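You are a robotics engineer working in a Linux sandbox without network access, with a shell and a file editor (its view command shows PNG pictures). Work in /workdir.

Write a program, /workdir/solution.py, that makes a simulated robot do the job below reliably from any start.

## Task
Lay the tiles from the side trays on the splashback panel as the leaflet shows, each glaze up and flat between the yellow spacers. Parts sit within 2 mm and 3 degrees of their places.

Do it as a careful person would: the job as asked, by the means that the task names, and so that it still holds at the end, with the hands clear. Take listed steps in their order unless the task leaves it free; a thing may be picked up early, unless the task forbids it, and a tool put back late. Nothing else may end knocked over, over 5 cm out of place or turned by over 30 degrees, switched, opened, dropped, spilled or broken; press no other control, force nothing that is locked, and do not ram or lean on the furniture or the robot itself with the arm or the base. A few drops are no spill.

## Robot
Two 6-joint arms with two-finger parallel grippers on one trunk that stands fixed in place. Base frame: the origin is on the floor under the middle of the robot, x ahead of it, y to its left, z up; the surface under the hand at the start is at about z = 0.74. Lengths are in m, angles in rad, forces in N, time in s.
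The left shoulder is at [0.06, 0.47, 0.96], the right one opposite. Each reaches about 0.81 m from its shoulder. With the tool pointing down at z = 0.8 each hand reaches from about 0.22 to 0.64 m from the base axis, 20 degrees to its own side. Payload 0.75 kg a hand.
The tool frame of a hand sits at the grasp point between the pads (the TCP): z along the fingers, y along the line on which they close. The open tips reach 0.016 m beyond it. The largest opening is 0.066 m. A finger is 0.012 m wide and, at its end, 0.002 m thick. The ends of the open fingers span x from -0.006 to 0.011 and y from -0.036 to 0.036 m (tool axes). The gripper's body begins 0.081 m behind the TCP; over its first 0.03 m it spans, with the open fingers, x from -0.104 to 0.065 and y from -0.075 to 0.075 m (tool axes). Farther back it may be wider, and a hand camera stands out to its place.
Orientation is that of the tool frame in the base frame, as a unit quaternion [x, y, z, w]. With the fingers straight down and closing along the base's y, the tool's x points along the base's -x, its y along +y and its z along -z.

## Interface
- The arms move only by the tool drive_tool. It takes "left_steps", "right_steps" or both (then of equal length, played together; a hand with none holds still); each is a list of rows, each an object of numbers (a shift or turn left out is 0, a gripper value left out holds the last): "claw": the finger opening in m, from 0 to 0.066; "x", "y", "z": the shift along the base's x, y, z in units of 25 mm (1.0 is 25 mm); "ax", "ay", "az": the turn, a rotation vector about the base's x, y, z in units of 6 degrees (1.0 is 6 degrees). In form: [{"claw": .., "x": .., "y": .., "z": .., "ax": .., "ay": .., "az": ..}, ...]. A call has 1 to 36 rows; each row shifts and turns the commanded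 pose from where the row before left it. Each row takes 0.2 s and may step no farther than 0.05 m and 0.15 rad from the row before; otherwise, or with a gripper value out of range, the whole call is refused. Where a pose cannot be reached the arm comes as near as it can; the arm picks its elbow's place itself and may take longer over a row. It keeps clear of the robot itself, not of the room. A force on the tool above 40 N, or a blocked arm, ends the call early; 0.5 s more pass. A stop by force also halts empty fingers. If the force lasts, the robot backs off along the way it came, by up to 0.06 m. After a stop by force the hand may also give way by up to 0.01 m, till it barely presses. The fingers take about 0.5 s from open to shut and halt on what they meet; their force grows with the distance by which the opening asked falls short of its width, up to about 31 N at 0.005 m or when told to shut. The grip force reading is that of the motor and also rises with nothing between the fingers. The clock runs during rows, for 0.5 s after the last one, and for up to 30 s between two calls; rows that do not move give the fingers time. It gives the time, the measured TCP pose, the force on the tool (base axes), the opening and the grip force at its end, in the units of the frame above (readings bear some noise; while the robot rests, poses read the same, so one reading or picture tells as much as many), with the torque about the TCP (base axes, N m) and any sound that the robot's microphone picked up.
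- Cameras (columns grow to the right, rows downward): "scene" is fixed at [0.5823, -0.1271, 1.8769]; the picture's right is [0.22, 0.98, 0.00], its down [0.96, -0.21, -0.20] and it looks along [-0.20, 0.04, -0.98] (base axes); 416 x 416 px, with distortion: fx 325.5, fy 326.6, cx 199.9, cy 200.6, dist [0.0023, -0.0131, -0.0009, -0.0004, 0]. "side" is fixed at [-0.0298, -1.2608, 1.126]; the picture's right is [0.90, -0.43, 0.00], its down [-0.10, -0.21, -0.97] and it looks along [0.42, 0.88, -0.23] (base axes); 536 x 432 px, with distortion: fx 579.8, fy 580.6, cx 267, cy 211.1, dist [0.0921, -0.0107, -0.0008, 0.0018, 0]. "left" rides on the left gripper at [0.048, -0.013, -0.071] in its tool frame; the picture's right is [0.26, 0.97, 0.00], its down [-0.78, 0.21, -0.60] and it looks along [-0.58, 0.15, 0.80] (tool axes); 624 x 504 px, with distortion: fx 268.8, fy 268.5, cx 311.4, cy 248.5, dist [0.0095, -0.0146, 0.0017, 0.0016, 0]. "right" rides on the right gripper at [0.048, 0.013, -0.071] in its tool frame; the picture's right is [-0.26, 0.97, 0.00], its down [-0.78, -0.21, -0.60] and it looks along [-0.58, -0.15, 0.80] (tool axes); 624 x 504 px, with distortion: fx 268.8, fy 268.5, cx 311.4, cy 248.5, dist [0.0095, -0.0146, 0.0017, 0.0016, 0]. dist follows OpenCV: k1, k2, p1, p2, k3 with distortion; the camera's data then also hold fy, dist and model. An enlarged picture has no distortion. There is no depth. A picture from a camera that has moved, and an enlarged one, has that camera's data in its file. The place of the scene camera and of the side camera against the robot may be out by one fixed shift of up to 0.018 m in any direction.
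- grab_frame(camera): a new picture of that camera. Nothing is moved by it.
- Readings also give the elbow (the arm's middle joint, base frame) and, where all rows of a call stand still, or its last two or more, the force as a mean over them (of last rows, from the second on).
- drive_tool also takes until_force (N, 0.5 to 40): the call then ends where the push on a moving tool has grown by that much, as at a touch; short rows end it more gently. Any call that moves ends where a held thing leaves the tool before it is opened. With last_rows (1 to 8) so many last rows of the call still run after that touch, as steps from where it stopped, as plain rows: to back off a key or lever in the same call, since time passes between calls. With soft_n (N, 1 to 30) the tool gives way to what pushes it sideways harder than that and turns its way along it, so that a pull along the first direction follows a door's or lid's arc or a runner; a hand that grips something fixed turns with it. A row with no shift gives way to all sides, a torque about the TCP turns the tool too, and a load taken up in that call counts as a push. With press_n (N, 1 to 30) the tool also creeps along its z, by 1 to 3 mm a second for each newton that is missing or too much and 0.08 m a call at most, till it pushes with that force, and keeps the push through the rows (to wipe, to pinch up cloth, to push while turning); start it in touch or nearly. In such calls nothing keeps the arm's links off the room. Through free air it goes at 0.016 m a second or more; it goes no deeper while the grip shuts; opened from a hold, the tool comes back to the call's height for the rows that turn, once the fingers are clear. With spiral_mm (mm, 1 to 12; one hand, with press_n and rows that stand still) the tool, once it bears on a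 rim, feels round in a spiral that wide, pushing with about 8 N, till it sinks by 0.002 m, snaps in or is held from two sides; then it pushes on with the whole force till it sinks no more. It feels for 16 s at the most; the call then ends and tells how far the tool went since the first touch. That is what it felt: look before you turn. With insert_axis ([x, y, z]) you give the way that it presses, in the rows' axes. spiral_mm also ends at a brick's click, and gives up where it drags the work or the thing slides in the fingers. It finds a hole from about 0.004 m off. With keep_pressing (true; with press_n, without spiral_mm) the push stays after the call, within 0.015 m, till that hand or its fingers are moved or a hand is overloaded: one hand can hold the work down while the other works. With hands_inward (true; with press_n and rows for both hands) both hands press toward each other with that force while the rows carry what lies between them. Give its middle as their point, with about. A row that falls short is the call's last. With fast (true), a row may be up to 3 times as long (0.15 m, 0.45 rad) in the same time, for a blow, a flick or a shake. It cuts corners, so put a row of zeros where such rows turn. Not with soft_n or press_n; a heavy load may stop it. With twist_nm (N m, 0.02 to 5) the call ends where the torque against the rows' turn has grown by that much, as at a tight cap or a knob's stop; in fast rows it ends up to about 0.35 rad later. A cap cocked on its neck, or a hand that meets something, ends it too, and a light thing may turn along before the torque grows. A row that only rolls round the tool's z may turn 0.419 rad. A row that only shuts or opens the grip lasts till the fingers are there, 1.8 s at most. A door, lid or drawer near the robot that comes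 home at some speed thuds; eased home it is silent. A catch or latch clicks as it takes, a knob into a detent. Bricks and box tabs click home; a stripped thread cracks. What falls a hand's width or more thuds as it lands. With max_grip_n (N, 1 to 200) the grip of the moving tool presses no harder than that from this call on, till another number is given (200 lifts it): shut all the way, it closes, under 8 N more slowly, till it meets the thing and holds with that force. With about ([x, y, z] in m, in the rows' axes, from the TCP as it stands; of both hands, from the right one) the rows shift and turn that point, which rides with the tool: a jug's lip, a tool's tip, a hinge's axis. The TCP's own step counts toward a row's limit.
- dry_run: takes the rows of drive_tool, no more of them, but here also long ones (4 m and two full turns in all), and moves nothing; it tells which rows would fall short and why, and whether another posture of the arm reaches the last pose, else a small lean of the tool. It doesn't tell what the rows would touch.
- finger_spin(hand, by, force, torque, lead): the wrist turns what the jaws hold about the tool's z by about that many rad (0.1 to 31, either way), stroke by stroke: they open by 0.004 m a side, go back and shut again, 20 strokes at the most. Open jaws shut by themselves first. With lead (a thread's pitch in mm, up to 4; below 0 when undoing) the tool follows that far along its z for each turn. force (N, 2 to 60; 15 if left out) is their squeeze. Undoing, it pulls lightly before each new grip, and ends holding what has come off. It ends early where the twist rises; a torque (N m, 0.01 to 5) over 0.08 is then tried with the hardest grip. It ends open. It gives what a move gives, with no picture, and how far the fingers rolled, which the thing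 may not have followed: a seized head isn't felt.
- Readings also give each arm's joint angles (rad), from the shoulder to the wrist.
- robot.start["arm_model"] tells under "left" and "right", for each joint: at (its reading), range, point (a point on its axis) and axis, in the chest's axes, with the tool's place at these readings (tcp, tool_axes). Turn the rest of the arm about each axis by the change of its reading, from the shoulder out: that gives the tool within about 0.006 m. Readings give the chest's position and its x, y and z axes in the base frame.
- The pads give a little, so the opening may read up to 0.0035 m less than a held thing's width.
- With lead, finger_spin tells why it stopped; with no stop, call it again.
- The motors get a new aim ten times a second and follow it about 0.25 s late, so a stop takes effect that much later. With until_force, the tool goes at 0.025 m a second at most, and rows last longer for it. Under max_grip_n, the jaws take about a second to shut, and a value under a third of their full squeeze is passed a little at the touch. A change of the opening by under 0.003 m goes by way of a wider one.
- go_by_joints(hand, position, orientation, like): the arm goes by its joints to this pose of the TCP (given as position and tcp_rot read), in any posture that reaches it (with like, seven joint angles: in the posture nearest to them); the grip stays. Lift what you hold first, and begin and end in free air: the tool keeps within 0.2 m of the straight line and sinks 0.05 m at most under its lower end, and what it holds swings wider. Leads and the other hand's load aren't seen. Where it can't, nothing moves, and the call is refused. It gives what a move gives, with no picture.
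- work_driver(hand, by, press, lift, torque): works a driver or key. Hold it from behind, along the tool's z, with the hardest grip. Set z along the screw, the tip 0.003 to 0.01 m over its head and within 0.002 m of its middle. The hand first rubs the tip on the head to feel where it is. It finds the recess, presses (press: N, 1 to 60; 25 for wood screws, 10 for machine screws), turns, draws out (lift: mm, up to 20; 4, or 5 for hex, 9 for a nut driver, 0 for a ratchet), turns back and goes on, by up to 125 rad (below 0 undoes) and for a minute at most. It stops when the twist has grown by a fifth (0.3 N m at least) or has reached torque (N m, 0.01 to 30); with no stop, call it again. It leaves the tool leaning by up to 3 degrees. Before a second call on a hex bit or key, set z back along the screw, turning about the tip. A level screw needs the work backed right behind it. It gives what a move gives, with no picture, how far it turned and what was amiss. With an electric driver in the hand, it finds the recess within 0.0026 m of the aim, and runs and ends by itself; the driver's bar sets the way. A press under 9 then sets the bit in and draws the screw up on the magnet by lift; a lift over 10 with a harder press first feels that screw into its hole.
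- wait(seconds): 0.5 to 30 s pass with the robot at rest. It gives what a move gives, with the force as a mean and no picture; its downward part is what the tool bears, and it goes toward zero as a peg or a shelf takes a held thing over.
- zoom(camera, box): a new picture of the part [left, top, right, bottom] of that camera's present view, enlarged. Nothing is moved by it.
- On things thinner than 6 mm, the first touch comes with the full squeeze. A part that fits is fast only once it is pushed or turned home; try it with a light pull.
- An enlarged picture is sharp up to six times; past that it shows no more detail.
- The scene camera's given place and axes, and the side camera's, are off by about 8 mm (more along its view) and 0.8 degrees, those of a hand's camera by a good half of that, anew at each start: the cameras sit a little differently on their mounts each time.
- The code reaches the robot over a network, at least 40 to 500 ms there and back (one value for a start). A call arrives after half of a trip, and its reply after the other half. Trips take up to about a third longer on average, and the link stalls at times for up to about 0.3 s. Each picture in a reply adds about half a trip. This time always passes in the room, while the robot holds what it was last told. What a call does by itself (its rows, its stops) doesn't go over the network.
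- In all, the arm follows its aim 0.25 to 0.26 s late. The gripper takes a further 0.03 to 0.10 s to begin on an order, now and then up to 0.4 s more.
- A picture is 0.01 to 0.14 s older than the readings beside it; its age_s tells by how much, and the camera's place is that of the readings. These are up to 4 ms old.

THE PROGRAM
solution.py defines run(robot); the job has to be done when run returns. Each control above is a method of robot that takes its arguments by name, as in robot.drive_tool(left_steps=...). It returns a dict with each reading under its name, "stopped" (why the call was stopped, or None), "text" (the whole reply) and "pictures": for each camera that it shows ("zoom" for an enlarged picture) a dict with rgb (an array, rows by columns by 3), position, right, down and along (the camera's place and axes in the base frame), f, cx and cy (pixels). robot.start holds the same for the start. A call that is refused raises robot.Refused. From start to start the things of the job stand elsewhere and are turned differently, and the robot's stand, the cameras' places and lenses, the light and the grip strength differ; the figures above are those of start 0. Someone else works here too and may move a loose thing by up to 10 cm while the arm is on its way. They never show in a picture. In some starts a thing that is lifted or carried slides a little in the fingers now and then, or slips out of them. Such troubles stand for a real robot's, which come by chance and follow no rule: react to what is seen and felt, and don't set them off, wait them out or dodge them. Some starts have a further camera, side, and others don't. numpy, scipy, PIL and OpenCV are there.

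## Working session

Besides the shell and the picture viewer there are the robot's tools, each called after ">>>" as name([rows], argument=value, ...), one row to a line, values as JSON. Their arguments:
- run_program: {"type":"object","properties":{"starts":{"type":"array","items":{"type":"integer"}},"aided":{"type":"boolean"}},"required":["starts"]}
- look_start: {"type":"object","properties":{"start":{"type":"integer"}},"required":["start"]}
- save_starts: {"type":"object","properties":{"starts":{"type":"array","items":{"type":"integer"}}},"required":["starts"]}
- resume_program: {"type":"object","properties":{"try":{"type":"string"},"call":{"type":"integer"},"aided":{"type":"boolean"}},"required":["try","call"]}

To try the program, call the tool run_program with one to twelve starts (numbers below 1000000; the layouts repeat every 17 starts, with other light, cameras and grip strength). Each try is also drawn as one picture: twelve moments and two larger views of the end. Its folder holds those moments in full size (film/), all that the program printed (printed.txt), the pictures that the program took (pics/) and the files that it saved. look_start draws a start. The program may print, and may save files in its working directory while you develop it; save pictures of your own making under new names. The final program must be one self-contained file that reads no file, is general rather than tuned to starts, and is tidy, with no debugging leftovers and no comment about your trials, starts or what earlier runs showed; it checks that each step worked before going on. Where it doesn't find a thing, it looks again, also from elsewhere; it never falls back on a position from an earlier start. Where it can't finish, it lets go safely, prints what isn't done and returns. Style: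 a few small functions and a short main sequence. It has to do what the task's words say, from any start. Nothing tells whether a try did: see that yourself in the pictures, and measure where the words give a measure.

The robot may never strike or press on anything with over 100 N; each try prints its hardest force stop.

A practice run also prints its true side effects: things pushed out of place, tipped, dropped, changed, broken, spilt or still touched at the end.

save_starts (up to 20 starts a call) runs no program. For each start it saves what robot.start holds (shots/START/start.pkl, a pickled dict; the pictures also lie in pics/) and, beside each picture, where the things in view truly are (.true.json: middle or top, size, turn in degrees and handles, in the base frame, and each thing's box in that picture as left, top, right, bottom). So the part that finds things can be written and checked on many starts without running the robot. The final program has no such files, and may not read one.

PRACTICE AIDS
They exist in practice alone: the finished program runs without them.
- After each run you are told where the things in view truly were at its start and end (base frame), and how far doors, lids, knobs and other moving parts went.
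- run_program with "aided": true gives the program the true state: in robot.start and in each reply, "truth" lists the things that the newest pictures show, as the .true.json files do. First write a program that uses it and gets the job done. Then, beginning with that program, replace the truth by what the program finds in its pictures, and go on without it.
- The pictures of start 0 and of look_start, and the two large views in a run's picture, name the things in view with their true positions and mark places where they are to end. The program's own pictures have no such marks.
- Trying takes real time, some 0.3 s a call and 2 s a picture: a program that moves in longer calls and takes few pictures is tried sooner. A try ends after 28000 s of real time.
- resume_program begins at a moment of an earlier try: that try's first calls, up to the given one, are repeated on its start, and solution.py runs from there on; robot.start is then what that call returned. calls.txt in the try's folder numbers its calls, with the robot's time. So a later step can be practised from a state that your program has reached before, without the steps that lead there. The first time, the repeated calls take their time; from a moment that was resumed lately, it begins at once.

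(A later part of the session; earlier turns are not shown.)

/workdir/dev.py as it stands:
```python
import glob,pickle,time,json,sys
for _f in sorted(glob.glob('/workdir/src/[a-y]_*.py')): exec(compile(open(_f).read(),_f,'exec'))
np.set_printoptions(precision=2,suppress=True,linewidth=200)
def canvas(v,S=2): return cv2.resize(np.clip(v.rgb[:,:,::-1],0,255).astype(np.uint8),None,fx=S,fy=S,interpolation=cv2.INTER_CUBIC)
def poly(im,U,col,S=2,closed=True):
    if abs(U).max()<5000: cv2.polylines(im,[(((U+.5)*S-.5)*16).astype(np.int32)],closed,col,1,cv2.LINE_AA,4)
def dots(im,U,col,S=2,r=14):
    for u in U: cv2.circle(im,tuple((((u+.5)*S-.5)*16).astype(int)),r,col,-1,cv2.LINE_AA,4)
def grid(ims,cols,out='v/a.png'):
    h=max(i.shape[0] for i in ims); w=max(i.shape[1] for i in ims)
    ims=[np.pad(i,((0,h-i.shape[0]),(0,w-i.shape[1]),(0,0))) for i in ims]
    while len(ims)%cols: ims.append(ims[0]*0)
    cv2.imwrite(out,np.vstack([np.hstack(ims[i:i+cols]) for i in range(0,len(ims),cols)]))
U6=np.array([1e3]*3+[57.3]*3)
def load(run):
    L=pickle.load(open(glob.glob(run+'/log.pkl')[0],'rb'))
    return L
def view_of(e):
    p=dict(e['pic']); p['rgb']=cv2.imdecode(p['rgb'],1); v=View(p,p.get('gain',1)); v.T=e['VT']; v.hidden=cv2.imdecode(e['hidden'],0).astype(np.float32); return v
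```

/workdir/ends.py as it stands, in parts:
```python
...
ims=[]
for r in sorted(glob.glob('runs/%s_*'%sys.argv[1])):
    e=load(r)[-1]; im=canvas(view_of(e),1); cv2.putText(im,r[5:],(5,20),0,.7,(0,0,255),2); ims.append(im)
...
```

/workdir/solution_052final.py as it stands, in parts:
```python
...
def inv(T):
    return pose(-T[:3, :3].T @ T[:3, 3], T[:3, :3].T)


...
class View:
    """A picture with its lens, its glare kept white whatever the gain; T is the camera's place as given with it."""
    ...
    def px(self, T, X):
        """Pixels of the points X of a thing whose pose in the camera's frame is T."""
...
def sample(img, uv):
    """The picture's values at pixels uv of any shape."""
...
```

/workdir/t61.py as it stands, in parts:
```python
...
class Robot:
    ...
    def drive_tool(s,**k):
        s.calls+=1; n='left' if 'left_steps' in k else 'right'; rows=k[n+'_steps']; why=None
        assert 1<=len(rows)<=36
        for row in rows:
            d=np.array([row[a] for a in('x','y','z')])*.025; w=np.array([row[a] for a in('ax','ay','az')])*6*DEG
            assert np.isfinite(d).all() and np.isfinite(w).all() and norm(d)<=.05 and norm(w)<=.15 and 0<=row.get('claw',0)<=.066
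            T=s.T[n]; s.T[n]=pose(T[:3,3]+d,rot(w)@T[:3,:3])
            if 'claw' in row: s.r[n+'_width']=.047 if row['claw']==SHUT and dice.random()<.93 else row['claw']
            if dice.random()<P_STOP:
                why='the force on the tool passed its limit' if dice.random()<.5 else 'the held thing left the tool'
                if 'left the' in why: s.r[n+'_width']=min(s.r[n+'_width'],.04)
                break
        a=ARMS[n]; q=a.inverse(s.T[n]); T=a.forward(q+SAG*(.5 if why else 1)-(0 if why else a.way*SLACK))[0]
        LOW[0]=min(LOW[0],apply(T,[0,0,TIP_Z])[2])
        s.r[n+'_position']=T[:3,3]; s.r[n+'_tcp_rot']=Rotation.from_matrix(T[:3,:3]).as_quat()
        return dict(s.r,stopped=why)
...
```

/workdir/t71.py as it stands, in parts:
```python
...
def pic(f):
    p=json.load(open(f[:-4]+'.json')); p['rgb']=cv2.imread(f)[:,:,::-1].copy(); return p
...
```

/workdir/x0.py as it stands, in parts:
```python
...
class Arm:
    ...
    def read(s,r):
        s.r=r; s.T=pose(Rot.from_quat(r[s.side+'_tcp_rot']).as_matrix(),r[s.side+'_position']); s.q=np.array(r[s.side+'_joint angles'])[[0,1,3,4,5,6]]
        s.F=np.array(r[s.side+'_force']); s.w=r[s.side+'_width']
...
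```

>>> run_program(starts=[147,148,149,150,151,152,153,154,155,156,157,158])

```text
start 147: the program ran to its end; ended at 914 s after 510 calls; force stops 0; side effects: none; picture: runs/053_start147/film.png
truly, at the start (base frame, m): small black tile middle [0.614, 0.365, 0.749], turned -72.0 degrees; small black tile middle [0.544, 0.344, 0.749], turned -73.0 degrees; small black tile middle [0.455, 0.325, 0.749], turned -71.0 degrees; small blue tile middle [0.593, 0.433, 0.749], turned -76.0 degrees; small blue tile middle [0.524, 0.413, 0.749], turned -74.0 degrees; small blue tile middle [0.456, 0.392, 0.749], turned -73.0 degrees; small white tile middle [0.54, -0.502, 0.749], turned -109.0 degrees; small white tile middle [0.471, -0.478, 0.749], turned -110.0 degrees; small white tile middle [0.404, -0.456, 0.749], turned -111.0 degrees; small white tile middle [0.336, -0.432, 0.749], turned -112.0 degrees; small white tile middle [0.562, -0.434, 0.749], turned -106.0 degrees; small white tile middle [0.493, -0.41, 0.749], turned -110.0 degrees; small white tile middle [0.428, -0.388, 0.749], turned -107.0 degrees; small white tile middle [0.359, -0.364, 0.749], turned -111.0 degrees; small white tile middle [0.585, -0.368, 0.749], turned -108.0 degrees; small white tile middle [0.519, -0.327, 0.749], turned -106.0 degrees
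truly, at the end (base frame, m): small black tile middle [0.496, 0.015, 0.766], turned -90.0 degrees; small black tile middle [0.496, -0.088, 0.766], turned -90.0 degrees; small black tile middle [0.495, -0.19, 0.766], turned -90.0 degrees; small blue tile middle [0.496, -0.035, 0.766], turned -90.0 degrees; small blue tile middle [0.496, 0.068, 0.766], turned -90.0 degrees; small blue tile middle [0.495, -0.139, 0.766], turned -90.0 degrees; small white tile middle [0.547, -0.086, 0.766], turned -90.0 degrees; small white tile middle [0.547, -0.191, 0.766], turned -90.0 degrees; small white tile middle [0.444, -0.138, 0.766], turned -180.0 degrees; small white tile middle [0.444, -0.191, 0.766], turned -180.0 degrees; small white tile middle [0.547, 0.068, 0.766], turned -90.0 degrees; small white tile middle [0.547, -0.138, 0.766], turned -90.0 degrees; small white tile middle [0.445, -0.035, 0.766], turned -90.0 degrees; small white tile middle [0.444, -0.087, 0.766], turned -90.0 degrees; small white tile middle [0.548, 0.015, 0.766], turned -90.0 degrees; small white tile middle [0.444, 0.015, 0.766], turned -180.0 degrees

start 148: the program ran to its end; ended at 1028 s after 508 calls; force stops 0; side effects: none; picture: runs/053_start148/film.png
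truly, at the start (base frame, m): small black tile middle [0.57, 0.319, 0.749], turned -80.0 degrees; small black tile middle [0.498, 0.308, 0.749], turned -81.0 degrees; small black tile middle [0.427, 0.297, 0.749], turned -82.0 degrees; small blue tile middle [0.558, 0.389, 0.749], turned -84.0 degrees; small blue tile middle [0.487, 0.379, 0.749], turned -82.0 degrees; small blue tile middle [0.418, 0.368, 0.749], turned -80.0 degrees; small white tile middle [0.593, -0.48, 0.749], turned 176.0 degrees; small white tile middle [0.504, -0.477, 0.749], turned -81.0 degrees; small white tile middle [0.435, -0.489, 0.749], turned -83.0 degrees; small white tile middle [0.363, -0.5, 0.749], turned -83.0 degrees; small white tile middle [0.563, -0.394, 0.749], turned -78.0 degrees; small white tile middle [0.491, -0.406, 0.749], turned -82.0 degrees; small white tile middle [0.422, -0.418, 0.749], turned -79.0 degrees; small white tile middle [0.351, -0.429, 0.749], turned -83.0 degrees; small white tile middle [0.551, -0.325, 0.749], turned -80.0 degrees; small white tile middle [0.481, -0.336, 0.749], turned -80.0 degrees
truly, at the end (base frame, m): small black tile middle [0.496, 0.015, 0.766], turned -90.0 degrees; small black tile middle [0.496, -0.087, 0.766], turned -90.0 degrees; small black tile middle [0.496, -0.191, 0.766], turned -90.0 degrees; small blue tile middle [0.496, -0.035, 0.766], turned -90.0 degrees; small blue tile middle [0.495, 0.068, 0.766], turned -90.0 degrees; small blue tile middle [0.496, -0.138, 0.766], turned -90.0 degrees; small white tile middle [0.444, -0.19, 0.766], turned -91.0 degrees; small white tile middle [0.547, 0.068, 0.766], turned -90.0 degrees; small white tile middle [0.547, -0.19, 0.766], turned -90.0 degrees; small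 white tile middle [0.444, 0.067, 0.766], turned 0.0 degrees; small white tile middle [0.547, 0.015, 0.766], turned 0.0 degrees; small white tile middle [0.547, -0.138, 0.766], turned -90.0 degrees; small white tile middle [0.445, -0.035, 0.766], turned 0.0 degrees; small white tile middle [0.444, -0.138, 0.766], turned 1.0 degrees; small white tile middle [0.547, -0.035, 0.766], turned 0.0 degrees; small white tile middle [0.547, -0.086, 0.766], turned -90.0 degrees

start 149: the program ran to its end; ended at 1013 s after 598 calls; force stops 0; side effects: none; picture: runs/053_start149/film.png
truly, at the start (base frame, m): small black tile middle [0.577, 0.31, 0.749], turned -95.0 degrees; small black tile middle [0.505, 0.317, 0.749], turned -96.0 degrees; small black tile middle [0.433, 0.324, 0.749], turned -96.0 degrees; small blue tile middle [0.584, 0.381, 0.749], turned -99.0 degrees; small blue tile middle [0.512, 0.388, 0.749], turned -97.0 degrees; small blue tile middle [0.442, 0.395, 0.749], turned -95.0 degrees; small white tile middle [0.598, -0.468, 0.749], turned 149.0 degrees; small white tile middle [0.519, -0.476, 0.749], turned -76.0 degrees; small white tile middle [0.451, -0.495, 0.749], turned -77.0 degrees; small white tile middle [0.381, -0.513, 0.749], turned -78.0 degrees; small white tile middle [0.57, -0.388, 0.749], turned -72.0 degrees; small white tile middle [0.5, -0.407, 0.749], turned -76.0 degrees; small white tile middle [0.432, -0.425, 0.749], turned -73.0 degrees; small white tile middle [0.363, -0.444, 0.749], turned -77.0 degrees; small white tile middle [0.552, -0.321, 0.749], turned -74.0 degrees; small white tile middle [0.482, -0.339, 0.749], turned -74.0 degrees
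truly, at the end (base frame, m): small black tile middle [0.495, -0.087, 0.766], turned 0.0 degrees; small black tile middle [0.495, 0.015, 0.766], turned -180.0 degrees; small black tile middle [0.495, -0.191, 0.766], turned -90.0 degrees; small blue tile middle [0.496, -0.035, 0.766], turned 180.0 degrees; small blue tile middle [0.495, 0.068, 0.766], turned -90.0 degrees; small blue tile middle [0.496, -0.138, 0.766], turned -90.0 degrees; small white tile middle [0.547, 0.016, 0.766], turned -180.0 degrees; small white tile middle [0.547, -0.086, 0.766], turned 0.0 degrees; small white tile middle [0.444, 0.015, 0.766], turned 0.0 degrees; small white tile middle [0.444, -0.087, 0.766], turned 0.0 degrees; small white tile middle [0.547, -0.035, 0.766], turned 0.0 degrees; small white tile middle [0.547, -0.138, 0.766], turned -90.0 degrees; small white tile middle [0.444, -0.035, 0.766], turned 0.0 degrees; small white tile middle [0.444, -0.138, 0.766], turned 0.0 degrees; small white tile middle [0.547, 0.068, 0.766], turned -90.0 degrees; small white tile middle [0.547, -0.19, 0.766], turned -90.0 degrees

start 150: the program ran to its end; ended at 1021 s after 539 calls; force stops 0; side effects: none; picture: runs/053_start150/film.png
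truly, at the start (base frame, m): small black tile middle [0.532, 0.297, 0.749], turned -80.0 degrees; small black tile middle [0.464, 0.273, 0.749], turned -11.0 degrees; small black tile middle [0.389, 0.274, 0.749], turned -81.0 degrees; small blue tile middle [0.52, 0.367, 0.749], turned -84.0 degrees; small blue tile middle [0.449, 0.356, 0.749], turned -82.0 degrees; small blue tile middle [0.379, 0.345, 0.749], turned -80.0 degrees; small white tile middle [0.581, -0.522, 0.749], turned -98.0 degrees; small white tile middle [0.509, -0.512, 0.749], turned -99.0 degrees; small white tile middle [0.44, -0.503, 0.749], turned -100.0 degrees; small white tile middle [0.368, -0.492, 0.749], turned -101.0 degrees; small white tile middle [0.59, -0.451, 0.749], turned -95.0 degrees; small white tile middle [0.519, -0.441, 0.749], turned -99.0 degrees; small white tile middle [0.45, -0.431, 0.749], turned -96.0 degrees; small white tile middle [0.378, -0.421, 0.749], turned -100.0 degrees; small white tile middle [0.6, -0.382, 0.749], turned -97.0 degrees; small white tile middle [0.53, -0.371, 0.749], turned -97.0 degrees
truly, at the end (base frame, m): small black tile middle [0.496, -0.034, 0.766], turned -90.0 degrees; small black tile middle [0.495, -0.24, 0.766], turned -90.0 degrees; small black tile middle [0.496, -0.137, 0.766], turned -90.0 degrees; small blue tile middle [0.495, 0.018, 0.766], turned 0.0 degrees; small blue tile middle [0.496, -0.085, 0.766], turned -90.0 degrees; small blue tile middle [0.495, -0.188, 0.766], turned -90.0 degrees; small white tile middle [0.547, -0.034, 0.766], turned 0.0 degrees; small white tile middle [0.547, -0.136, 0.766], turned -90.0 degrees; small white tile middle [0.444, -0.085, 0.766], turned -180.0 degrees; small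 white tile middle [0.444, -0.241, 0.766], turned -180.0 degrees; small white tile middle [0.547, -0.188, 0.766], turned 180.0 degrees; small white tile middle [0.547, -0.085, 0.766], turned -90.0 degrees; small white tile middle [0.444, -0.034, 0.766], turned -90.0 degrees; small white tile middle [0.444, -0.188, 0.766], turned -180.0 degrees; small white tile middle [0.547, 0.018, 0.766], turned -90.0 degrees; small white tile middle [0.445, 0.018, 0.766], turned -180.0 degrees

start 151: the program ran to its end; ended at 1060 s after 527 calls; force stops 0; side effects: none; picture: runs/053_start151/film.png
truly, at the start (base frame, m): small black tile middle [0.535, 0.385, 0.749], turned -65.0 degrees; small black tile middle [0.468, 0.356, 0.749], turned -66.0 degrees; small black tile middle [0.402, 0.327, 0.749], turned -67.0 degrees; small blue tile middle [0.505, 0.45, 0.749], turned -69.0 degrees; small blue tile middle [0.439, 0.421, 0.749], turned -67.0 degrees; small blue tile middle [0.375, 0.392, 0.749], turned -65.0 degrees; small white tile middle [0.721, -0.439, 0.749], turned -95.0 degrees; small white tile middle [0.648, -0.433, 0.749], turned -95.0 degrees; small white tile middle [0.578, -0.428, 0.749], turned -97.0 degrees; small white tile middle [0.506, -0.421, 0.749], turned -98.0 degrees; small white tile middle [0.725, -0.367, 0.749], turned -92.0 degrees; small white tile middle [0.653, -0.361, 0.749], turned -96.0 degrees; small white tile middle [0.584, -0.356, 0.749], turned -93.0 degrees; small white tile middle [0.512, -0.35, 0.749], turned -97.0 degrees; small white tile middle [0.731, -0.297, 0.749], turned -94.0 degrees; small white tile middle [0.66, -0.291, 0.749], turned -94.0 degrees
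truly, at the end (base frame, m): small black tile middle [0.496, -0.037, 0.766], turned -90.0 degrees; small black tile middle [0.496, 0.065, 0.766], turned -90.0 degrees; small black tile middle [0.495, -0.141, 0.766], turned -90.0 degrees; small blue tile middle [0.496, 0.014, 0.766], turned 0.0 degrees; small blue tile middle [0.496, -0.088, 0.766], turned 0.0 degrees; small blue tile middle [0.496, 0.118, 0.766], turned 0.0 degrees; small white tile middle [0.444, 0.014, 0.766], turned -90.0 degrees; small white tile middle [0.547, 0.117, 0.766], turned -90.0 degrees; small white tile middle [0.444, 0.066, 0.766], turned -90.0 degrees; small white tile middle [0.444, -0.141, 0.766], turned -90.0 degrees; small white tile middle [0.547, -0.036, 0.766], turned -90.0 degrees; small white tile middle [0.547, -0.088, 0.766], turned -90.0 degrees; small white tile middle [0.444, -0.037, 0.766], turned -90.0 degrees; small white tile middle [0.444, 0.117, 0.766], turned -90.0 degrees; small white tile middle [0.547, 0.014, 0.766], turned -90.0 degrees; small white tile middle [0.547, 0.066, 0.766], turned -90.0 degrees

start 152: the program ran to its end; ended at 1223 s after 702 calls; force stops 0; side effects: none; picture: runs/053_start152/film.png
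truly, at the start (base frame, m): small black tile middle [0.623, 0.389, 0.749], turned -73.0 degrees; small black tile middle [0.553, 0.37, 0.749], turned -74.0 degrees; small black tile middle [0.483, 0.35, 0.749], turned -75.0 degrees; small blue tile middle [0.603, 0.458, 0.749], turned -77.0 degrees; small blue tile middle [0.533, 0.439, 0.749], turned -75.0 degrees; small blue tile middle [0.466, 0.419, 0.749], turned -74.0 degrees; small white tile middle [0.644, -0.508, 0.749], turned -125.0 degrees; small white tile middle [0.582, -0.473, 0.749], turned -111.0 degrees; small white tile middle [0.516, -0.448, 0.749], turned -113.0 degrees; small white tile middle [0.449, -0.421, 0.749], turned -114.0 degrees; small white tile middle [0.675, -0.431, 0.749], turned -108.0 degrees; small white tile middle [0.607, -0.405, 0.749], turned -112.0 degrees; small white tile middle [0.542, -0.38, 0.749], turned -109.0 degrees; small white tile middle [0.474, -0.355, 0.749], turned -113.0 degrees; small white tile middle [0.699, -0.366, 0.749], turned -110.0 degrees; small white tile middle [0.633, -0.34, 0.749], turned -110.0 degrees
truly, at the end (base frame, m): small black tile middle [0.496, -0.037, 0.766], turned -90.0 degrees; small black tile middle [0.495, -0.141, 0.766], turned 90.0 degrees; small black tile middle [0.496, 0.065, 0.766], turned -90.0 degrees; small blue tile middle [0.496, 0.014, 0.766], turned 0.0 degrees; small blue tile middle [0.496, -0.088, 0.766], turned -90.0 degrees; small blue tile middle [0.495, 0.117, 0.766], turned -90.0 degrees; small white tile middle [0.547, 0.118, 0.766], turned 180.0 degrees; small white tile middle [0.445, 0.014, 0.766], turned 180.0 degrees; small white tile middle [0.444, -0.141, 0.766], turned -90.0 degrees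; small white tile middle [0.444, 0.117, 0.766], turned -90.0 degrees; small white tile middle [0.547, -0.088, 0.766], turned -90.0 degrees; small white tile middle [0.547, -0.141, 0.766], turned -90.0 degrees; small white tile middle [0.445, -0.088, 0.766], turned -90.0 degrees; small white tile middle [0.444, 0.065, 0.766], turned -90.0 degrees; small white tile middle [0.547, -0.038, 0.766], turned -90.0 degrees; small white tile middle [0.547, 0.014, 0.766], turned -90.0 degrees

start 153: the program ran to its end; ended at 837 s after 483 calls; force stops 0; side effects: none; picture: runs/053_start153/film.png
truly, at the start (base frame, m): small black tile middle [0.517, 0.326, 0.749], turned -76.0 degrees; small black tile middle [0.446, 0.31, 0.749], turned -77.0 degrees; small black tile middle [0.376, 0.293, 0.749], turned -77.0 degrees; small blue tile middle [0.5, 0.395, 0.749], turned -80.0 degrees; small blue tile middle [0.43, 0.379, 0.749], turned -78.0 degrees; small blue tile middle [0.361, 0.363, 0.749], turned -76.0 degrees; small white tile middle [0.621, -0.477, 0.749], turned -77.0 degrees; small white tile middle [0.55, -0.495, 0.749], turned -77.0 degrees; small white tile middle [0.482, -0.512, 0.749], turned -79.0 degrees; small white tile middle [0.411, -0.528, 0.749], turned -79.0 degrees; small white tile middle [0.603, -0.408, 0.749], turned -74.0 degrees; small white tile middle [0.533, -0.425, 0.749], turned -77.0 degrees; small white tile middle [0.465, -0.441, 0.749], turned -75.0 degrees; small white tile middle [0.395, -0.458, 0.749], turned -78.0 degrees; small white tile middle [0.587, -0.34, 0.749], turned -76.0 degrees; small white tile middle [0.517, -0.356, 0.749], turned -75.0 degrees
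truly, at the end (base frame, m): small black tile middle [0.496, 0.015, 0.766], turned -90.0 degrees; small black tile middle [0.496, -0.087, 0.766], turned -90.0 degrees; small black tile middle [0.495, -0.19, 0.766], turned -90.0 degrees; small blue tile middle [0.495, -0.035, 0.766], turned -90.0 degrees; small blue tile middle [0.496, 0.067, 0.766], turned -90.0 degrees; small blue tile middle [0.496, -0.138, 0.766], turned -90.0 degrees; small white tile middle [0.547, 0.015, 0.766], turned 0.0 degrees; small white tile middle [0.547, -0.086, 0.766], turned -90.0 degrees; small white tile middle [0.444, 0.015, 0.766], turned 0.0 degrees; small white tile middle [0.444, -0.087, 0.766], turned -90.0 degrees; small white tile middle [0.547, -0.035, 0.766], turned 0.0 degrees; small white tile middle [0.547, -0.139, 0.766], turned -90.0 degrees; small white tile middle [0.444, -0.035, 0.766], turned -90.0 degrees; small white tile middle [0.444, -0.138, 0.766], turned 0.0 degrees; small white tile middle [0.547, 0.068, 0.766], turned -90.0 degrees; small white tile middle [0.547, -0.19, 0.766], turned -90.0 degrees

start 154: the program ran to its end; ended at 1041 s after 527 calls; force stops 0; side effects: none; picture: runs/053_start154/film.png
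truly, at the start (base frame, m): small black tile middle [0.49, 0.291, 0.749], turned -96.0 degrees; small black tile middle [0.417, 0.301, 0.749], turned -97.0 degrees; small black tile middle [0.346, 0.31, 0.749], turned -98.0 degrees; small blue tile middle [0.498, 0.362, 0.749], turned -100.0 degrees; small blue tile middle [0.426, 0.372, 0.749], turned -98.0 degrees; small blue tile middle [0.357, 0.381, 0.749], turned -97.0 degrees; small white tile middle [0.667, -0.528, 0.749], turned -10.0 degrees; small white tile middle [0.602, -0.511, 0.749], turned -100.0 degrees; small white tile middle [0.533, -0.5, 0.749], turned -101.0 degrees; small white tile middle [0.461, -0.488, 0.749], turned -102.0 degrees; small white tile middle [0.684, -0.451, 0.749], turned -96.0 degrees; small white tile middle [0.613, -0.44, 0.749], turned -100.0 degrees; small white tile middle [0.544, -0.429, 0.749], turned -97.0 degrees; small white tile middle [0.473, -0.417, 0.749], turned -101.0 degrees; small white tile middle [0.695, -0.382, 0.749], turned -98.0 degrees; small white tile middle [0.625, -0.37, 0.749], turned -98.0 degrees
truly, at the end (base frame, m): small black tile middle [0.495, 0.015, 0.766], turned 180.0 degrees; small black tile middle [0.495, -0.087, 0.766], turned -90.0 degrees; small black tile middle [0.495, -0.191, 0.766], turned -180.0 degrees; small blue tile middle [0.496, -0.035, 0.766], turned -180.0 degrees; small blue tile middle [0.495, 0.068, 0.766], turned -180.0 degrees; small blue tile middle [0.496, -0.138, 0.766], turned 180.0 degrees; small white tile middle [0.547, -0.087, 0.766], turned 0.0 degrees; small white tile middle [0.547, -0.191, 0.766], turned -90.0 degrees; small white tile middle [0.444, 0.067, 0.766], turned -90.0 degrees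; small white tile middle [0.444, -0.191, 0.766], turned -90.0 degrees; small white tile middle [0.547, 0.015, 0.766], turned -90.0 degrees; small white tile middle [0.547, -0.138, 0.766], turned -90.0 degrees; small white tile middle [0.444, -0.087, 0.766], turned -90.0 degrees; small white tile middle [0.444, -0.138, 0.766], turned -90.0 degrees; small white tile middle [0.547, -0.035, 0.766], turned -90.0 degrees; small white tile middle [0.547, 0.067, 0.766], turned -90.0 degrees

start 155: the program ran to its end; ended at 1163 s after 622 calls; force stops 0; side effects: none; picture: runs/053_start155/film.png
truly, at the start (base frame, m): small black tile middle [0.54, 0.361, 0.749], turned -103.0 degrees; small black tile middle [0.469, 0.379, 0.749], turned -104.0 degrees; small black tile middle [0.399, 0.397, 0.749], turned -105.0 degrees; small blue tile middle [0.556, 0.43, 0.749], turned -107.0 degrees; small blue tile middle [0.487, 0.448, 0.749], turned -105.0 degrees; small blue tile middle [0.418, 0.465, 0.749], turned -103.0 degrees; small white tile middle [0.675, -0.423, 0.749], turned -74.0 degrees; small white tile middle [0.605, -0.444, 0.749], turned -74.0 degrees; small white tile middle [0.538, -0.465, 0.749], turned -76.0 degrees; small white tile middle [0.468, -0.485, 0.749], turned -76.0 degrees; small white tile middle [0.653, -0.355, 0.749], turned -71.0 degrees; small white tile middle [0.584, -0.376, 0.749], turned -74.0 degrees; small white tile middle [0.517, -0.396, 0.749], turned -72.0 degrees; small white tile middle [0.448, -0.416, 0.749], turned -75.0 degrees; small white tile middle [0.633, -0.288, 0.749], turned -73.0 degrees; small white tile middle [0.568, -0.294, 0.749], turned 25.0 degrees
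truly, at the end (base frame, m): small black tile middle [0.496, -0.037, 0.766], turned -180.0 degrees; small black tile middle [0.495, 0.065, 0.766], turned -90.0 degrees; small black tile middle [0.495, -0.141, 0.766], turned -180.0 degrees; small blue tile middle [0.496, 0.014, 0.766], turned -90.0 degrees; small blue tile middle [0.496, -0.088, 0.766], turned -90.0 degrees; small blue tile middle [0.495, 0.117, 0.766], turned -90.0 degrees; small white tile middle [0.547, 0.014, 0.766], turned -90.0 degrees; small white tile middle [0.547, -0.088, 0.766], turned -90.0 degrees; small white tile middle [0.547, -0.141, 0.766], turned -90.0 degrees; small white tile middle [0.444, 0.065, 0.766], turned -90.0 degrees; small white tile middle [0.547, -0.037, 0.766], turned -90.0 degrees; small white tile middle [0.444, -0.141, 0.766], turned 0.0 degrees; small white tile middle [0.444, 0.015, 0.766], turned 0.0 degrees; small white tile middle [0.444, -0.088, 0.766], turned -90.0 degrees; small white tile middle [0.547, 0.066, 0.766], turned -90.0 degrees; small white tile middle [0.547, 0.117, 0.766], turned 90.0 degrees

start 156: the program ran to its end; ended at 1127 s after 618 calls; force stops 0; side effects: none; picture: runs/053_start156/film.png
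truly, at the start (base frame, m): small black tile middle [0.576, 0.302, 0.749], turned -88.0 degrees; small black tile middle [0.504, 0.3, 0.749], turned -89.0 degrees; small black tile middle [0.431, 0.299, 0.749], turned -89.0 degrees; small blue tile middle [0.574, 0.373, 0.749], turned -92.0 degrees; small blue tile middle [0.502, 0.372, 0.749], turned -90.0 degrees; small blue tile middle [0.431, 0.37, 0.749], turned -88.0 degrees; small white tile middle [0.553, -0.533, 0.749], turned -109.0 degrees; small white tile middle [0.484, -0.51, 0.749], turned -109.0 degrees; small white tile middle [0.417, -0.488, 0.749], turned -111.0 degrees; small white tile middle [0.348, -0.465, 0.749], turned -111.0 degrees; small white tile middle [0.574, -0.464, 0.749], turned -106.0 degrees; small white tile middle [0.506, -0.442, 0.749], turned -109.0 degrees; small white tile middle [0.439, -0.419, 0.749], turned -107.0 degrees; small white tile middle [0.371, -0.397, 0.749], turned -110.0 degrees; small white tile middle [0.613, -0.391, 0.749], turned 81.0 degrees; small white tile middle [0.529, -0.375, 0.749], turned -107.0 degrees
truly, at the end (base frame, m): small black tile middle [0.496, 0.015, 0.766], turned -90.0 degrees; small black tile middle [0.495, -0.087, 0.766], turned -90.0 degrees; small black tile middle [0.496, -0.191, 0.766], turned -90.0 degrees; small blue tile middle [0.496, -0.035, 0.766], turned -90.0 degrees; small blue tile middle [0.495, 0.067, 0.766], turned -90.0 degrees; small blue tile middle [0.495, -0.138, 0.766], turned -90.0 degrees; small white tile middle [0.547, -0.087, 0.766], turned -90.0 degrees; small white tile middle [0.547, -0.191, 0.766], turned -90.0 degrees; small white tile middle [0.445, -0.087, 0.766], turned -90.0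 degrees; small white tile middle [0.444, -0.191, 0.766], turned -180.0 degrees; small white tile middle [0.547, 0.068, 0.766], turned -90.0 degrees; small white tile middle [0.547, -0.138, 0.766], turned -90.0 degrees; small white tile middle [0.444, -0.035, 0.766], turned -90.0 degrees; small white tile middle [0.444, -0.138, 0.766], turned -90.0 degrees; small white tile middle [0.547, -0.035, 0.766], turned 90.0 degrees; small white tile middle [0.547, 0.015, 0.766], turned -90.0 degrees

start 157: the program ran to its end; ended at 892 s after 499 calls; force stops 0; side effects: none; picture: runs/053_start157/film.png
truly, at the start (base frame, m): small black tile middle [0.572, 0.373, 0.749], turned -61.0 degrees; small black tile middle [0.508, 0.34, 0.749], turned -62.0 degrees; small black tile middle [0.444, 0.306, 0.749], turned -63.0 degrees; small blue tile middle [0.539, 0.436, 0.749], turned -65.0 degrees; small blue tile middle [0.475, 0.403, 0.749], turned -63.0 degrees; small blue tile middle [0.412, 0.37, 0.749], turned -62.0 degrees; small white tile middle [0.755, -0.467, 0.749], turned -90.0 degrees; small white tile middle [0.683, -0.468, 0.749], turned -90.0 degrees; small white tile middle [0.612, -0.469, 0.749], turned -91.0 degrees; small white tile middle [0.54, -0.469, 0.749], turned -92.0 degrees; small white tile middle [0.753, -0.395, 0.749], turned -86.0 degrees; small white tile middle [0.681, -0.396, 0.749], turned -90.0 degrees; small white tile middle [0.611, -0.397, 0.749], turned -87.0 degrees; small white tile middle [0.539, -0.398, 0.749], turned -91.0 degrees; small white tile middle [0.752, -0.325, 0.749], turned -88.0 degrees; small white tile middle [0.681, -0.326, 0.749], turned -88.0 degrees
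truly, at the end (base frame, m): small black tile middle [0.496, 0.015, 0.766], turned -90.0 degrees; small black tile middle [0.496, -0.087, 0.766], turned -90.0 degrees; small black tile middle [0.495, -0.191, 0.766], turned -90.0 degrees; small blue tile middle [0.495, -0.035, 0.766], turned -90.0 degrees; small blue tile middle [0.495, 0.068, 0.766], turned -90.0 degrees; small blue tile middle [0.496, -0.138, 0.766], turned -90.0 degrees; small white tile middle [0.547, -0.035, 0.766], turned -90.0 degrees; small white tile middle [0.547, -0.138, 0.766], turned -90.0 degrees; small white tile middle [0.444, -0.035, 0.766], turned -90.0 degrees; small white tile middle [0.444, -0.138, 0.766], turned -90.0 degrees; small white tile middle [0.548, 0.015, 0.766], turned -90.0 degrees; small white tile middle [0.547, 0.067, 0.766], turned -90.0 degrees; small white tile middle [0.444, 0.015, 0.766], turned -90.0 degrees; small white tile middle [0.444, -0.087, 0.766], turned -90.0 degrees; small white tile middle [0.444, -0.191, 0.766], turned -90.0 degrees; small white tile middle [0.547, -0.087, 0.766], turned -90.0 degrees

start 158: the program ran to its end; ended at 845 s after 485 calls; force stops 0; side effects: none; picture: runs/053_start158/film.png
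truly, at the start (base frame, m): small black tile middle [0.613, 0.326, 0.749], turned -75.0 degrees; small black tile middle [0.541, 0.295, 0.749], turned 89.0 degrees; small black tile middle [0.472, 0.292, 0.749], turned -77.0 degrees; small blue tile middle [0.596, 0.395, 0.749], turned -79.0 degrees; small blue tile middle [0.526, 0.379, 0.749], turned -77.0 degrees; small blue tile middle [0.441, 0.365, 0.749], turned -100.0 degrees; small white tile middle [0.713, -0.47, 0.749], turned -83.0 degrees; small white tile middle [0.641, -0.48, 0.749], turned -83.0 degrees; small white tile middle [0.571, -0.491, 0.749], turned -84.0 degrees; small white tile middle [0.499, -0.5, 0.749], turned -85.0 degrees; small white tile middle [0.702, -0.399, 0.749], turned -79.0 degrees; small white tile middle [0.63, -0.41, 0.749], turned -83.0 degrees; small white tile middle [0.561, -0.419, 0.749], turned -80.0 degrees; small white tile middle [0.49, -0.429, 0.749], turned -84.0 degrees; small white tile middle [0.692, -0.33, 0.749], turned -81.0 degrees; small white tile middle [0.621, -0.34, 0.749], turned -81.0 degrees
truly, at the end (base frame, m): small black tile middle [0.496, 0.015, 0.766], turned -90.0 degrees; small black tile middle [0.495, -0.191, 0.766], turned 0.0 degrees; small black tile middle [0.496, -0.087, 0.766], turned -90.0 degrees; small blue tile middle [0.495, -0.036, 0.766], turned -90.0 degrees; small blue tile middle [0.495, 0.067, 0.766], turned -90.0 degrees; small blue tile middle [0.495, -0.138, 0.766], turned -90.0 degrees; small white tile middle [0.547, -0.035, 0.766], turned -90.0 degrees; small white tile middle [0.547, 0.067, 0.766], turned -90.0 degrees; small white tile middle [0.547, -0.191, 0.766], turned -90.0 degrees; small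 white tile middle [0.444, 0.067, 0.766], turned -90.0 degrees; small white tile middle [0.444, 0.015, 0.766], turned -90.0 degrees; small white tile middle [0.547, -0.087, 0.766], turned -90.0 degrees; small white tile middle [0.444, -0.035, 0.766], turned -90.0 degrees; small white tile middle [0.444, -0.138, 0.766], turned -90.0 degrees; small white tile middle [0.547, 0.015, 0.766], turned -90.0 degrees; small white tile middle [0.547, -0.138, 0.766], turned -90.0 degrees
```

```bash
cd /workdir && cat > fends.py <<'E'
from t71 import *
ims=[]
for d in sorted(glob.glob('runs/%s_*'%sys.argv[1])):
    fs=sorted(glob.glob(d+'/pics/*_zoom.png'),key=lambda f:int(os.path.basename(f).split('_')[0]))
    v=View(pic(fs[-5])); y,x=np.mgrid[:440,:560]
    X=np.stack([.70-y*.00075,.23-x*.00092,0*x+.771],-1); X[...,1]=.235-x*.00092; X[...,0]=.74-y*.00092
    im=np.clip(sample(v.rgb,v.px(inv(v.T),X)),0,255).astype(np.uint8)[:,:,::-1].copy()
    cv2.putText(im,d[5:],(5,20),0,.7,(0,0,255),2); ims.append(im)
    c=open(d+'/calls.txt').read()
    print(d,'left the tool:',c.count('left the tool'),'printed:',repr(open(d+'/printed.txt').read()),'surveys',sum('scene' in l for l in c.split('\n'))//5)
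grid(ims,4)
E
python3 fends.py 053; tail -3 runs/053_start152/calls.txt | cut -c1-200
```

```text
runs/053_start147 left the tool: 0 printed: '' surveys 0
runs/053_start148 left the tool: 0 printed: '' surveys 0
runs/053_start149 left the tool: 0 printed: '' surveys 0
runs/053_start150 left the tool: 0 printed: '' surveys 0
runs/053_start151 left the tool: 0 printed: '' surveys 0
runs/053_start152 left the tool: 0 printed: '' surveys 0
runs/053_start153 left the tool: 0 printed: '' surveys 0
runs/053_start154 left the tool: 0 printed: '' surveys 0
runs/053_start155 left the tool: 0 printed: '' surveys 0
runs/053_start156 left the tool: 0 printed: '' surveys 0
runs/053_start157 left the tool: 0 printed: '' surveys 0
runs/053_start158 left the tool: 0 printed: '' surveys 0
700 1221.1 s zoom
701 1222.0 s zoom
702 1222.8 s zoom
```

View /workdir/v/a.png

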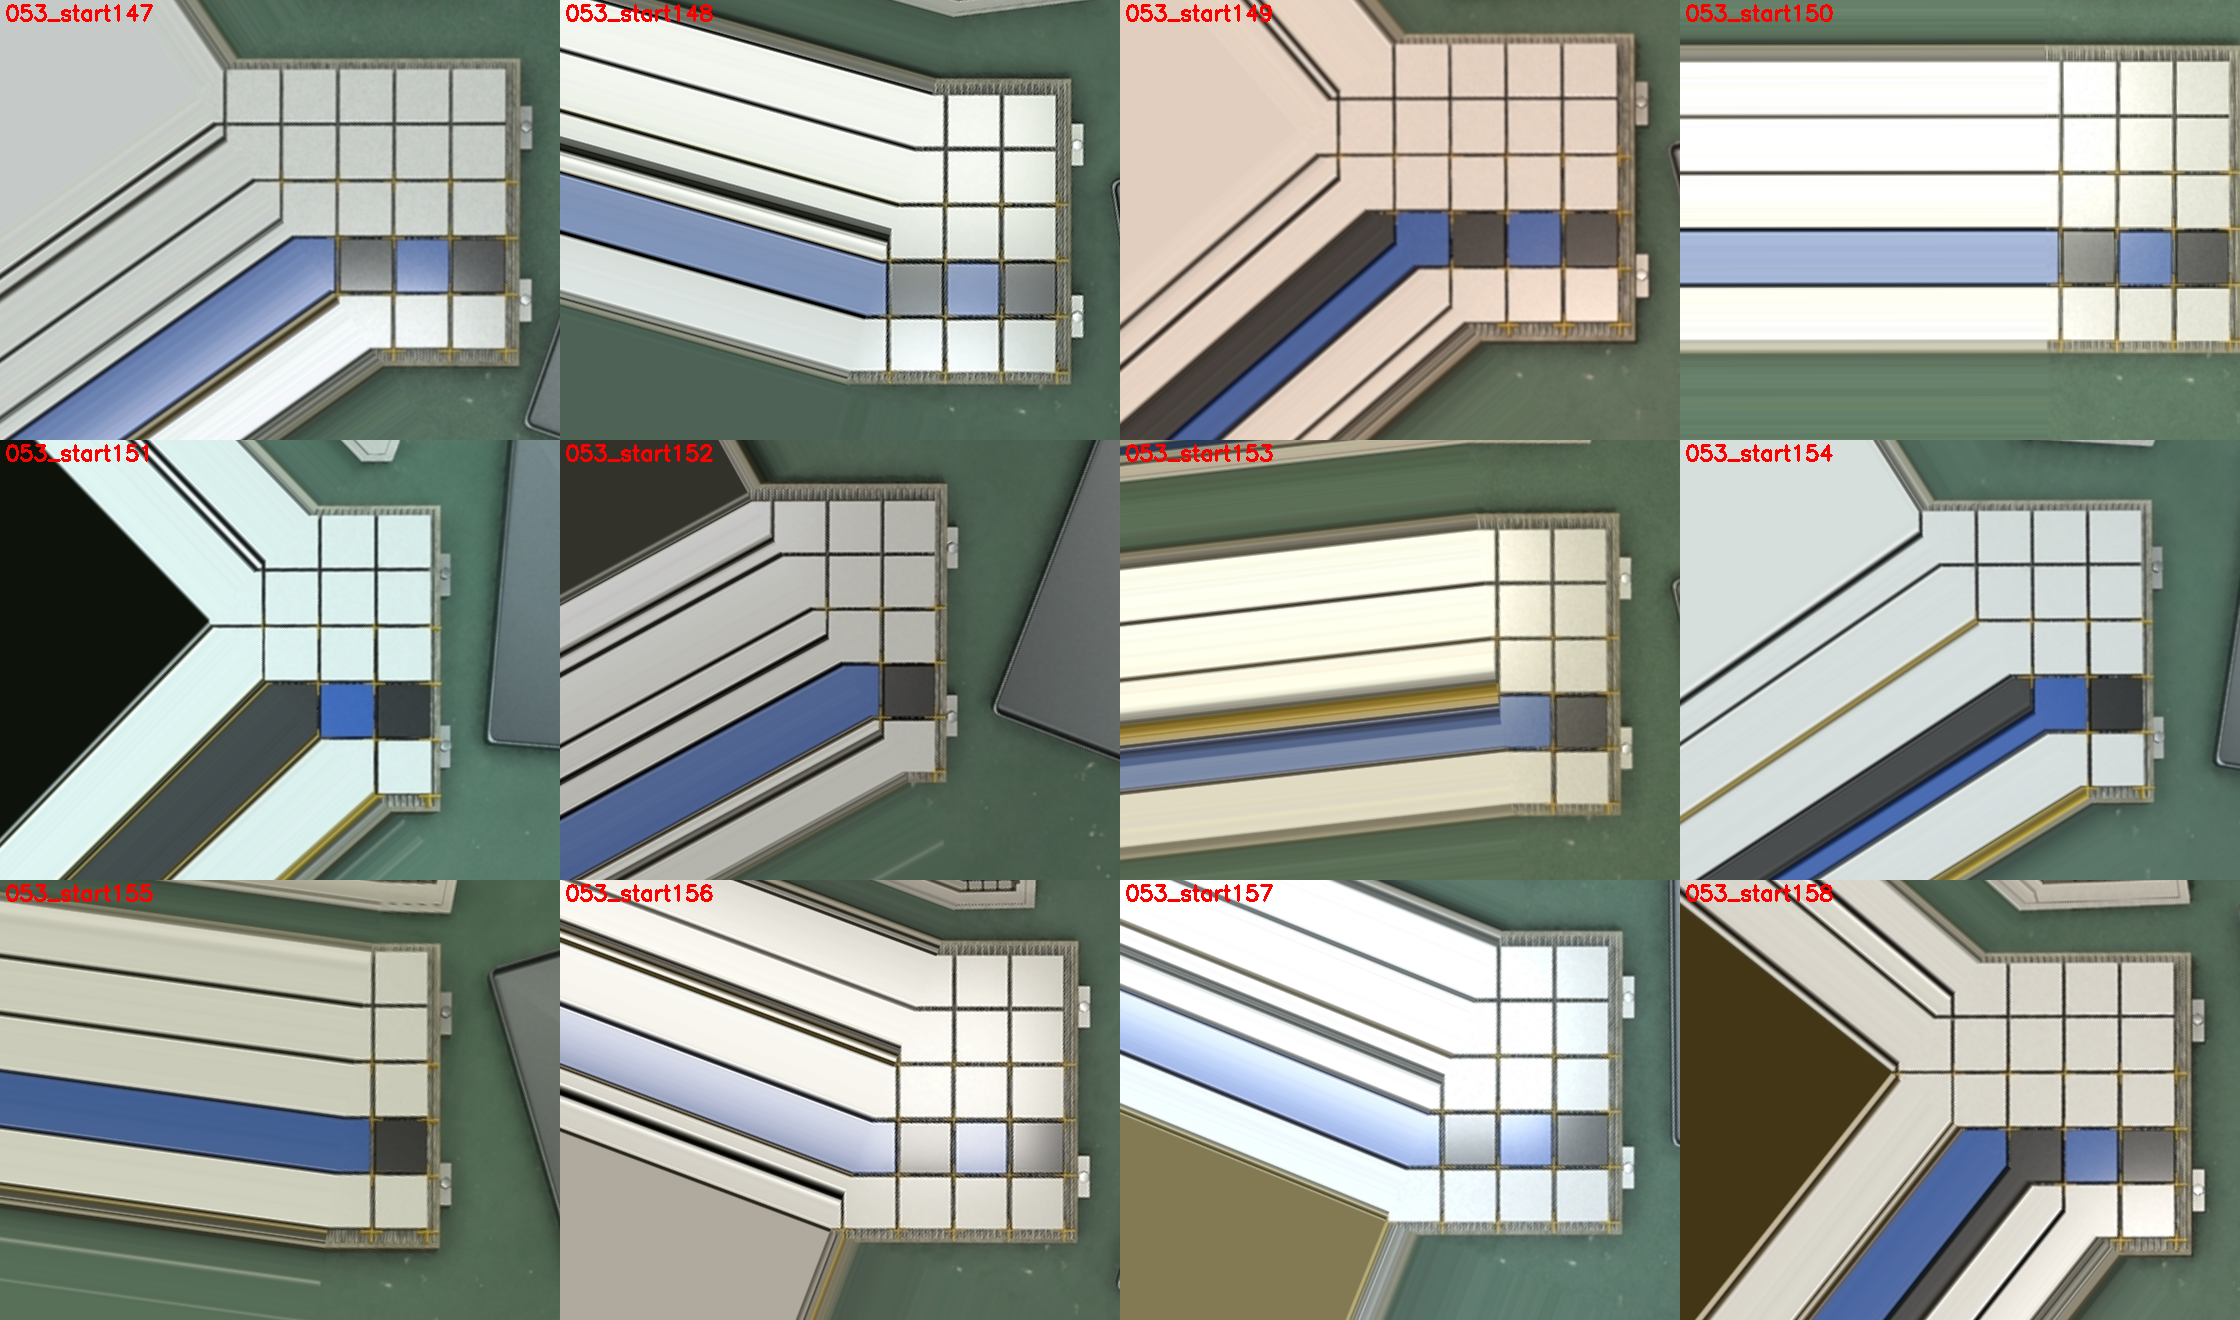

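```bash
cd /workdir && cat fends.py && cmp solution.py solution_052final.py && echo same && wc -l solution.py && ls
```

```text
from t71 import *
ims=[]
for d in sorted(glob.glob('runs/%s_*'%sys.argv[1])):
    fs=sorted(glob.glob(d+'/pics/*_zoom.png'),key=lambda f:int(os.path.basename(f).split('_')[0]))
    v=View(pic(fs[-5])); y,x=np.mgrid[:440,:560]
    X=np.stack([.70-y*.00075,.23-x*.00092,0*x+.771],-1); X[...,1]=.235-x*.00092; X[...,0]=.74-y*.00092
    im=np.clip(sample(v.rgb,v.px(inv(v.T),X)),0,255).astype(np.uint8)[:,:,::-1].copy()
    cv2.putText(im,d[5:],(5,20),0,.7,(0,0,255),2); ims.append(im)
    c=open(d+'/calls.txt').read()
    print(d,'left the tool:',c.count('left the tool'),'printed:',repr(open(d+'/printed.txt').read()),'surveys',sum('scene' in l for l in c.split('\n'))//5)
grid(ims,4)
same
1586 solution.py
__pycache__
a.py
bare.pkl
bare2.pkl
col.pkl
col2.pkl
ctx.sh
dbg.py
dev.py
e1.py
e2.py
e3.py
e3lib.py
e4.py
e5.py
e6.py
e7.py
ed.py
ends.py
fends.py
final.sh
fing.py
geo.py
held.pkl
held2.pkl
ix.py
lint.py
m.py
mk.sh
mont.py
mounts.pkl
o1.txt
o2.txt
old_tiles.py
p1.py
p2.py
p3.py
p4.py
pics
res.sh
runs
sab.py
sab2.py
sab3.py
sab4.py
sab5.py
sab6.py
scan.py
sh2.py
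shots
show.py
solution.py
solution_029dev.py
solution_039final.py
solution_052final.py
src
src_013
src_015
src_017
src_020
src_022
src_022b
src_027
src_032
src_035
src_037
src_042
src_043
src_052
start0
t1.py
t10.py
t11.py
t12.py
t13.py
t14.py
t15.py
t16.py
t17.py
t18.py
t19.py
t2.py
t20.py
t21.py
t22.py
t22b.py
t22c.py
t23.py
t23b.py
t24.py
t25.py
t26.py
t27.py
t28.py
t29.py
t3.py
t30.py
t31.py
t32.py
t33.py
t34.py
t35.py
t36.py
t37.py
t38.py
t39.py
t4.py
t40.py
t41.py
t42.py
t43.py
t44.py
t45.py
t46.py
t47.py
t48.py
t49.py
t5.py
t50.py
t51.py
t52.py
t53.py
t54.py
t55.py
t56.py
t57.py
t58.py
t59.py
t6.py
t60.py
t61.py
t7.py
t70.py
t71.py
t72.py
t73.py
t74.py
t8.py
t9.py
t9b.py
t_fing.py
t_fit.py
t_geo.py
t_geo2.py
t_panel.py
t_pitch.py
t_prof.py
t_tiles.py
t_z.py
tr.py
tr.sh
v
x0.py
x1.py
```

```bash
cd /workdir && sed -i 's/fs\[-5\]/fs[-6]/' fends.py && python3 fends.py 053; ls runs | tail -14; ls runs/053_147* runs/053_147*/pics | tail -30
```

```text
runs/053_start147 left the tool: 0 printed: '' surveys 0
runs/053_start148 left the tool: 0 printed: '' surveys 0
runs/053_start149 left the tool: 0 printed: '' surveys 0
runs/053_start150 left the tool: 0 printed: '' surveys 0
runs/053_start151 left the tool: 0 printed: '' surveys 0
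runs/053_start152 left the tool: 0 printed: '' surveys 0
runs/053_start153 left the tool: 0 printed: '' surveys 0
runs/053_start154 left the tool: 0 printed: '' surveys 0
runs/053_start155 left the tool: 0 printed: '' surveys 0
runs/053_start156 left the tool: 0 printed: '' surveys 0
runs/053_start157 left the tool: 0 printed: '' surveys 0
runs/053_start158 left the tool: 0 printed: '' surveys 0
052_start45
052_start66
053_start147
053_start148
053_start149
053_start150
053_start151
053_start152
053_start153
053_start154
053_start155
053_start156
053_start157
053_start158ls: cannot access 'runs/053_147*': No such file or directory
ls: cannot access 'runs/053_147*/pics': No such file or directory
```

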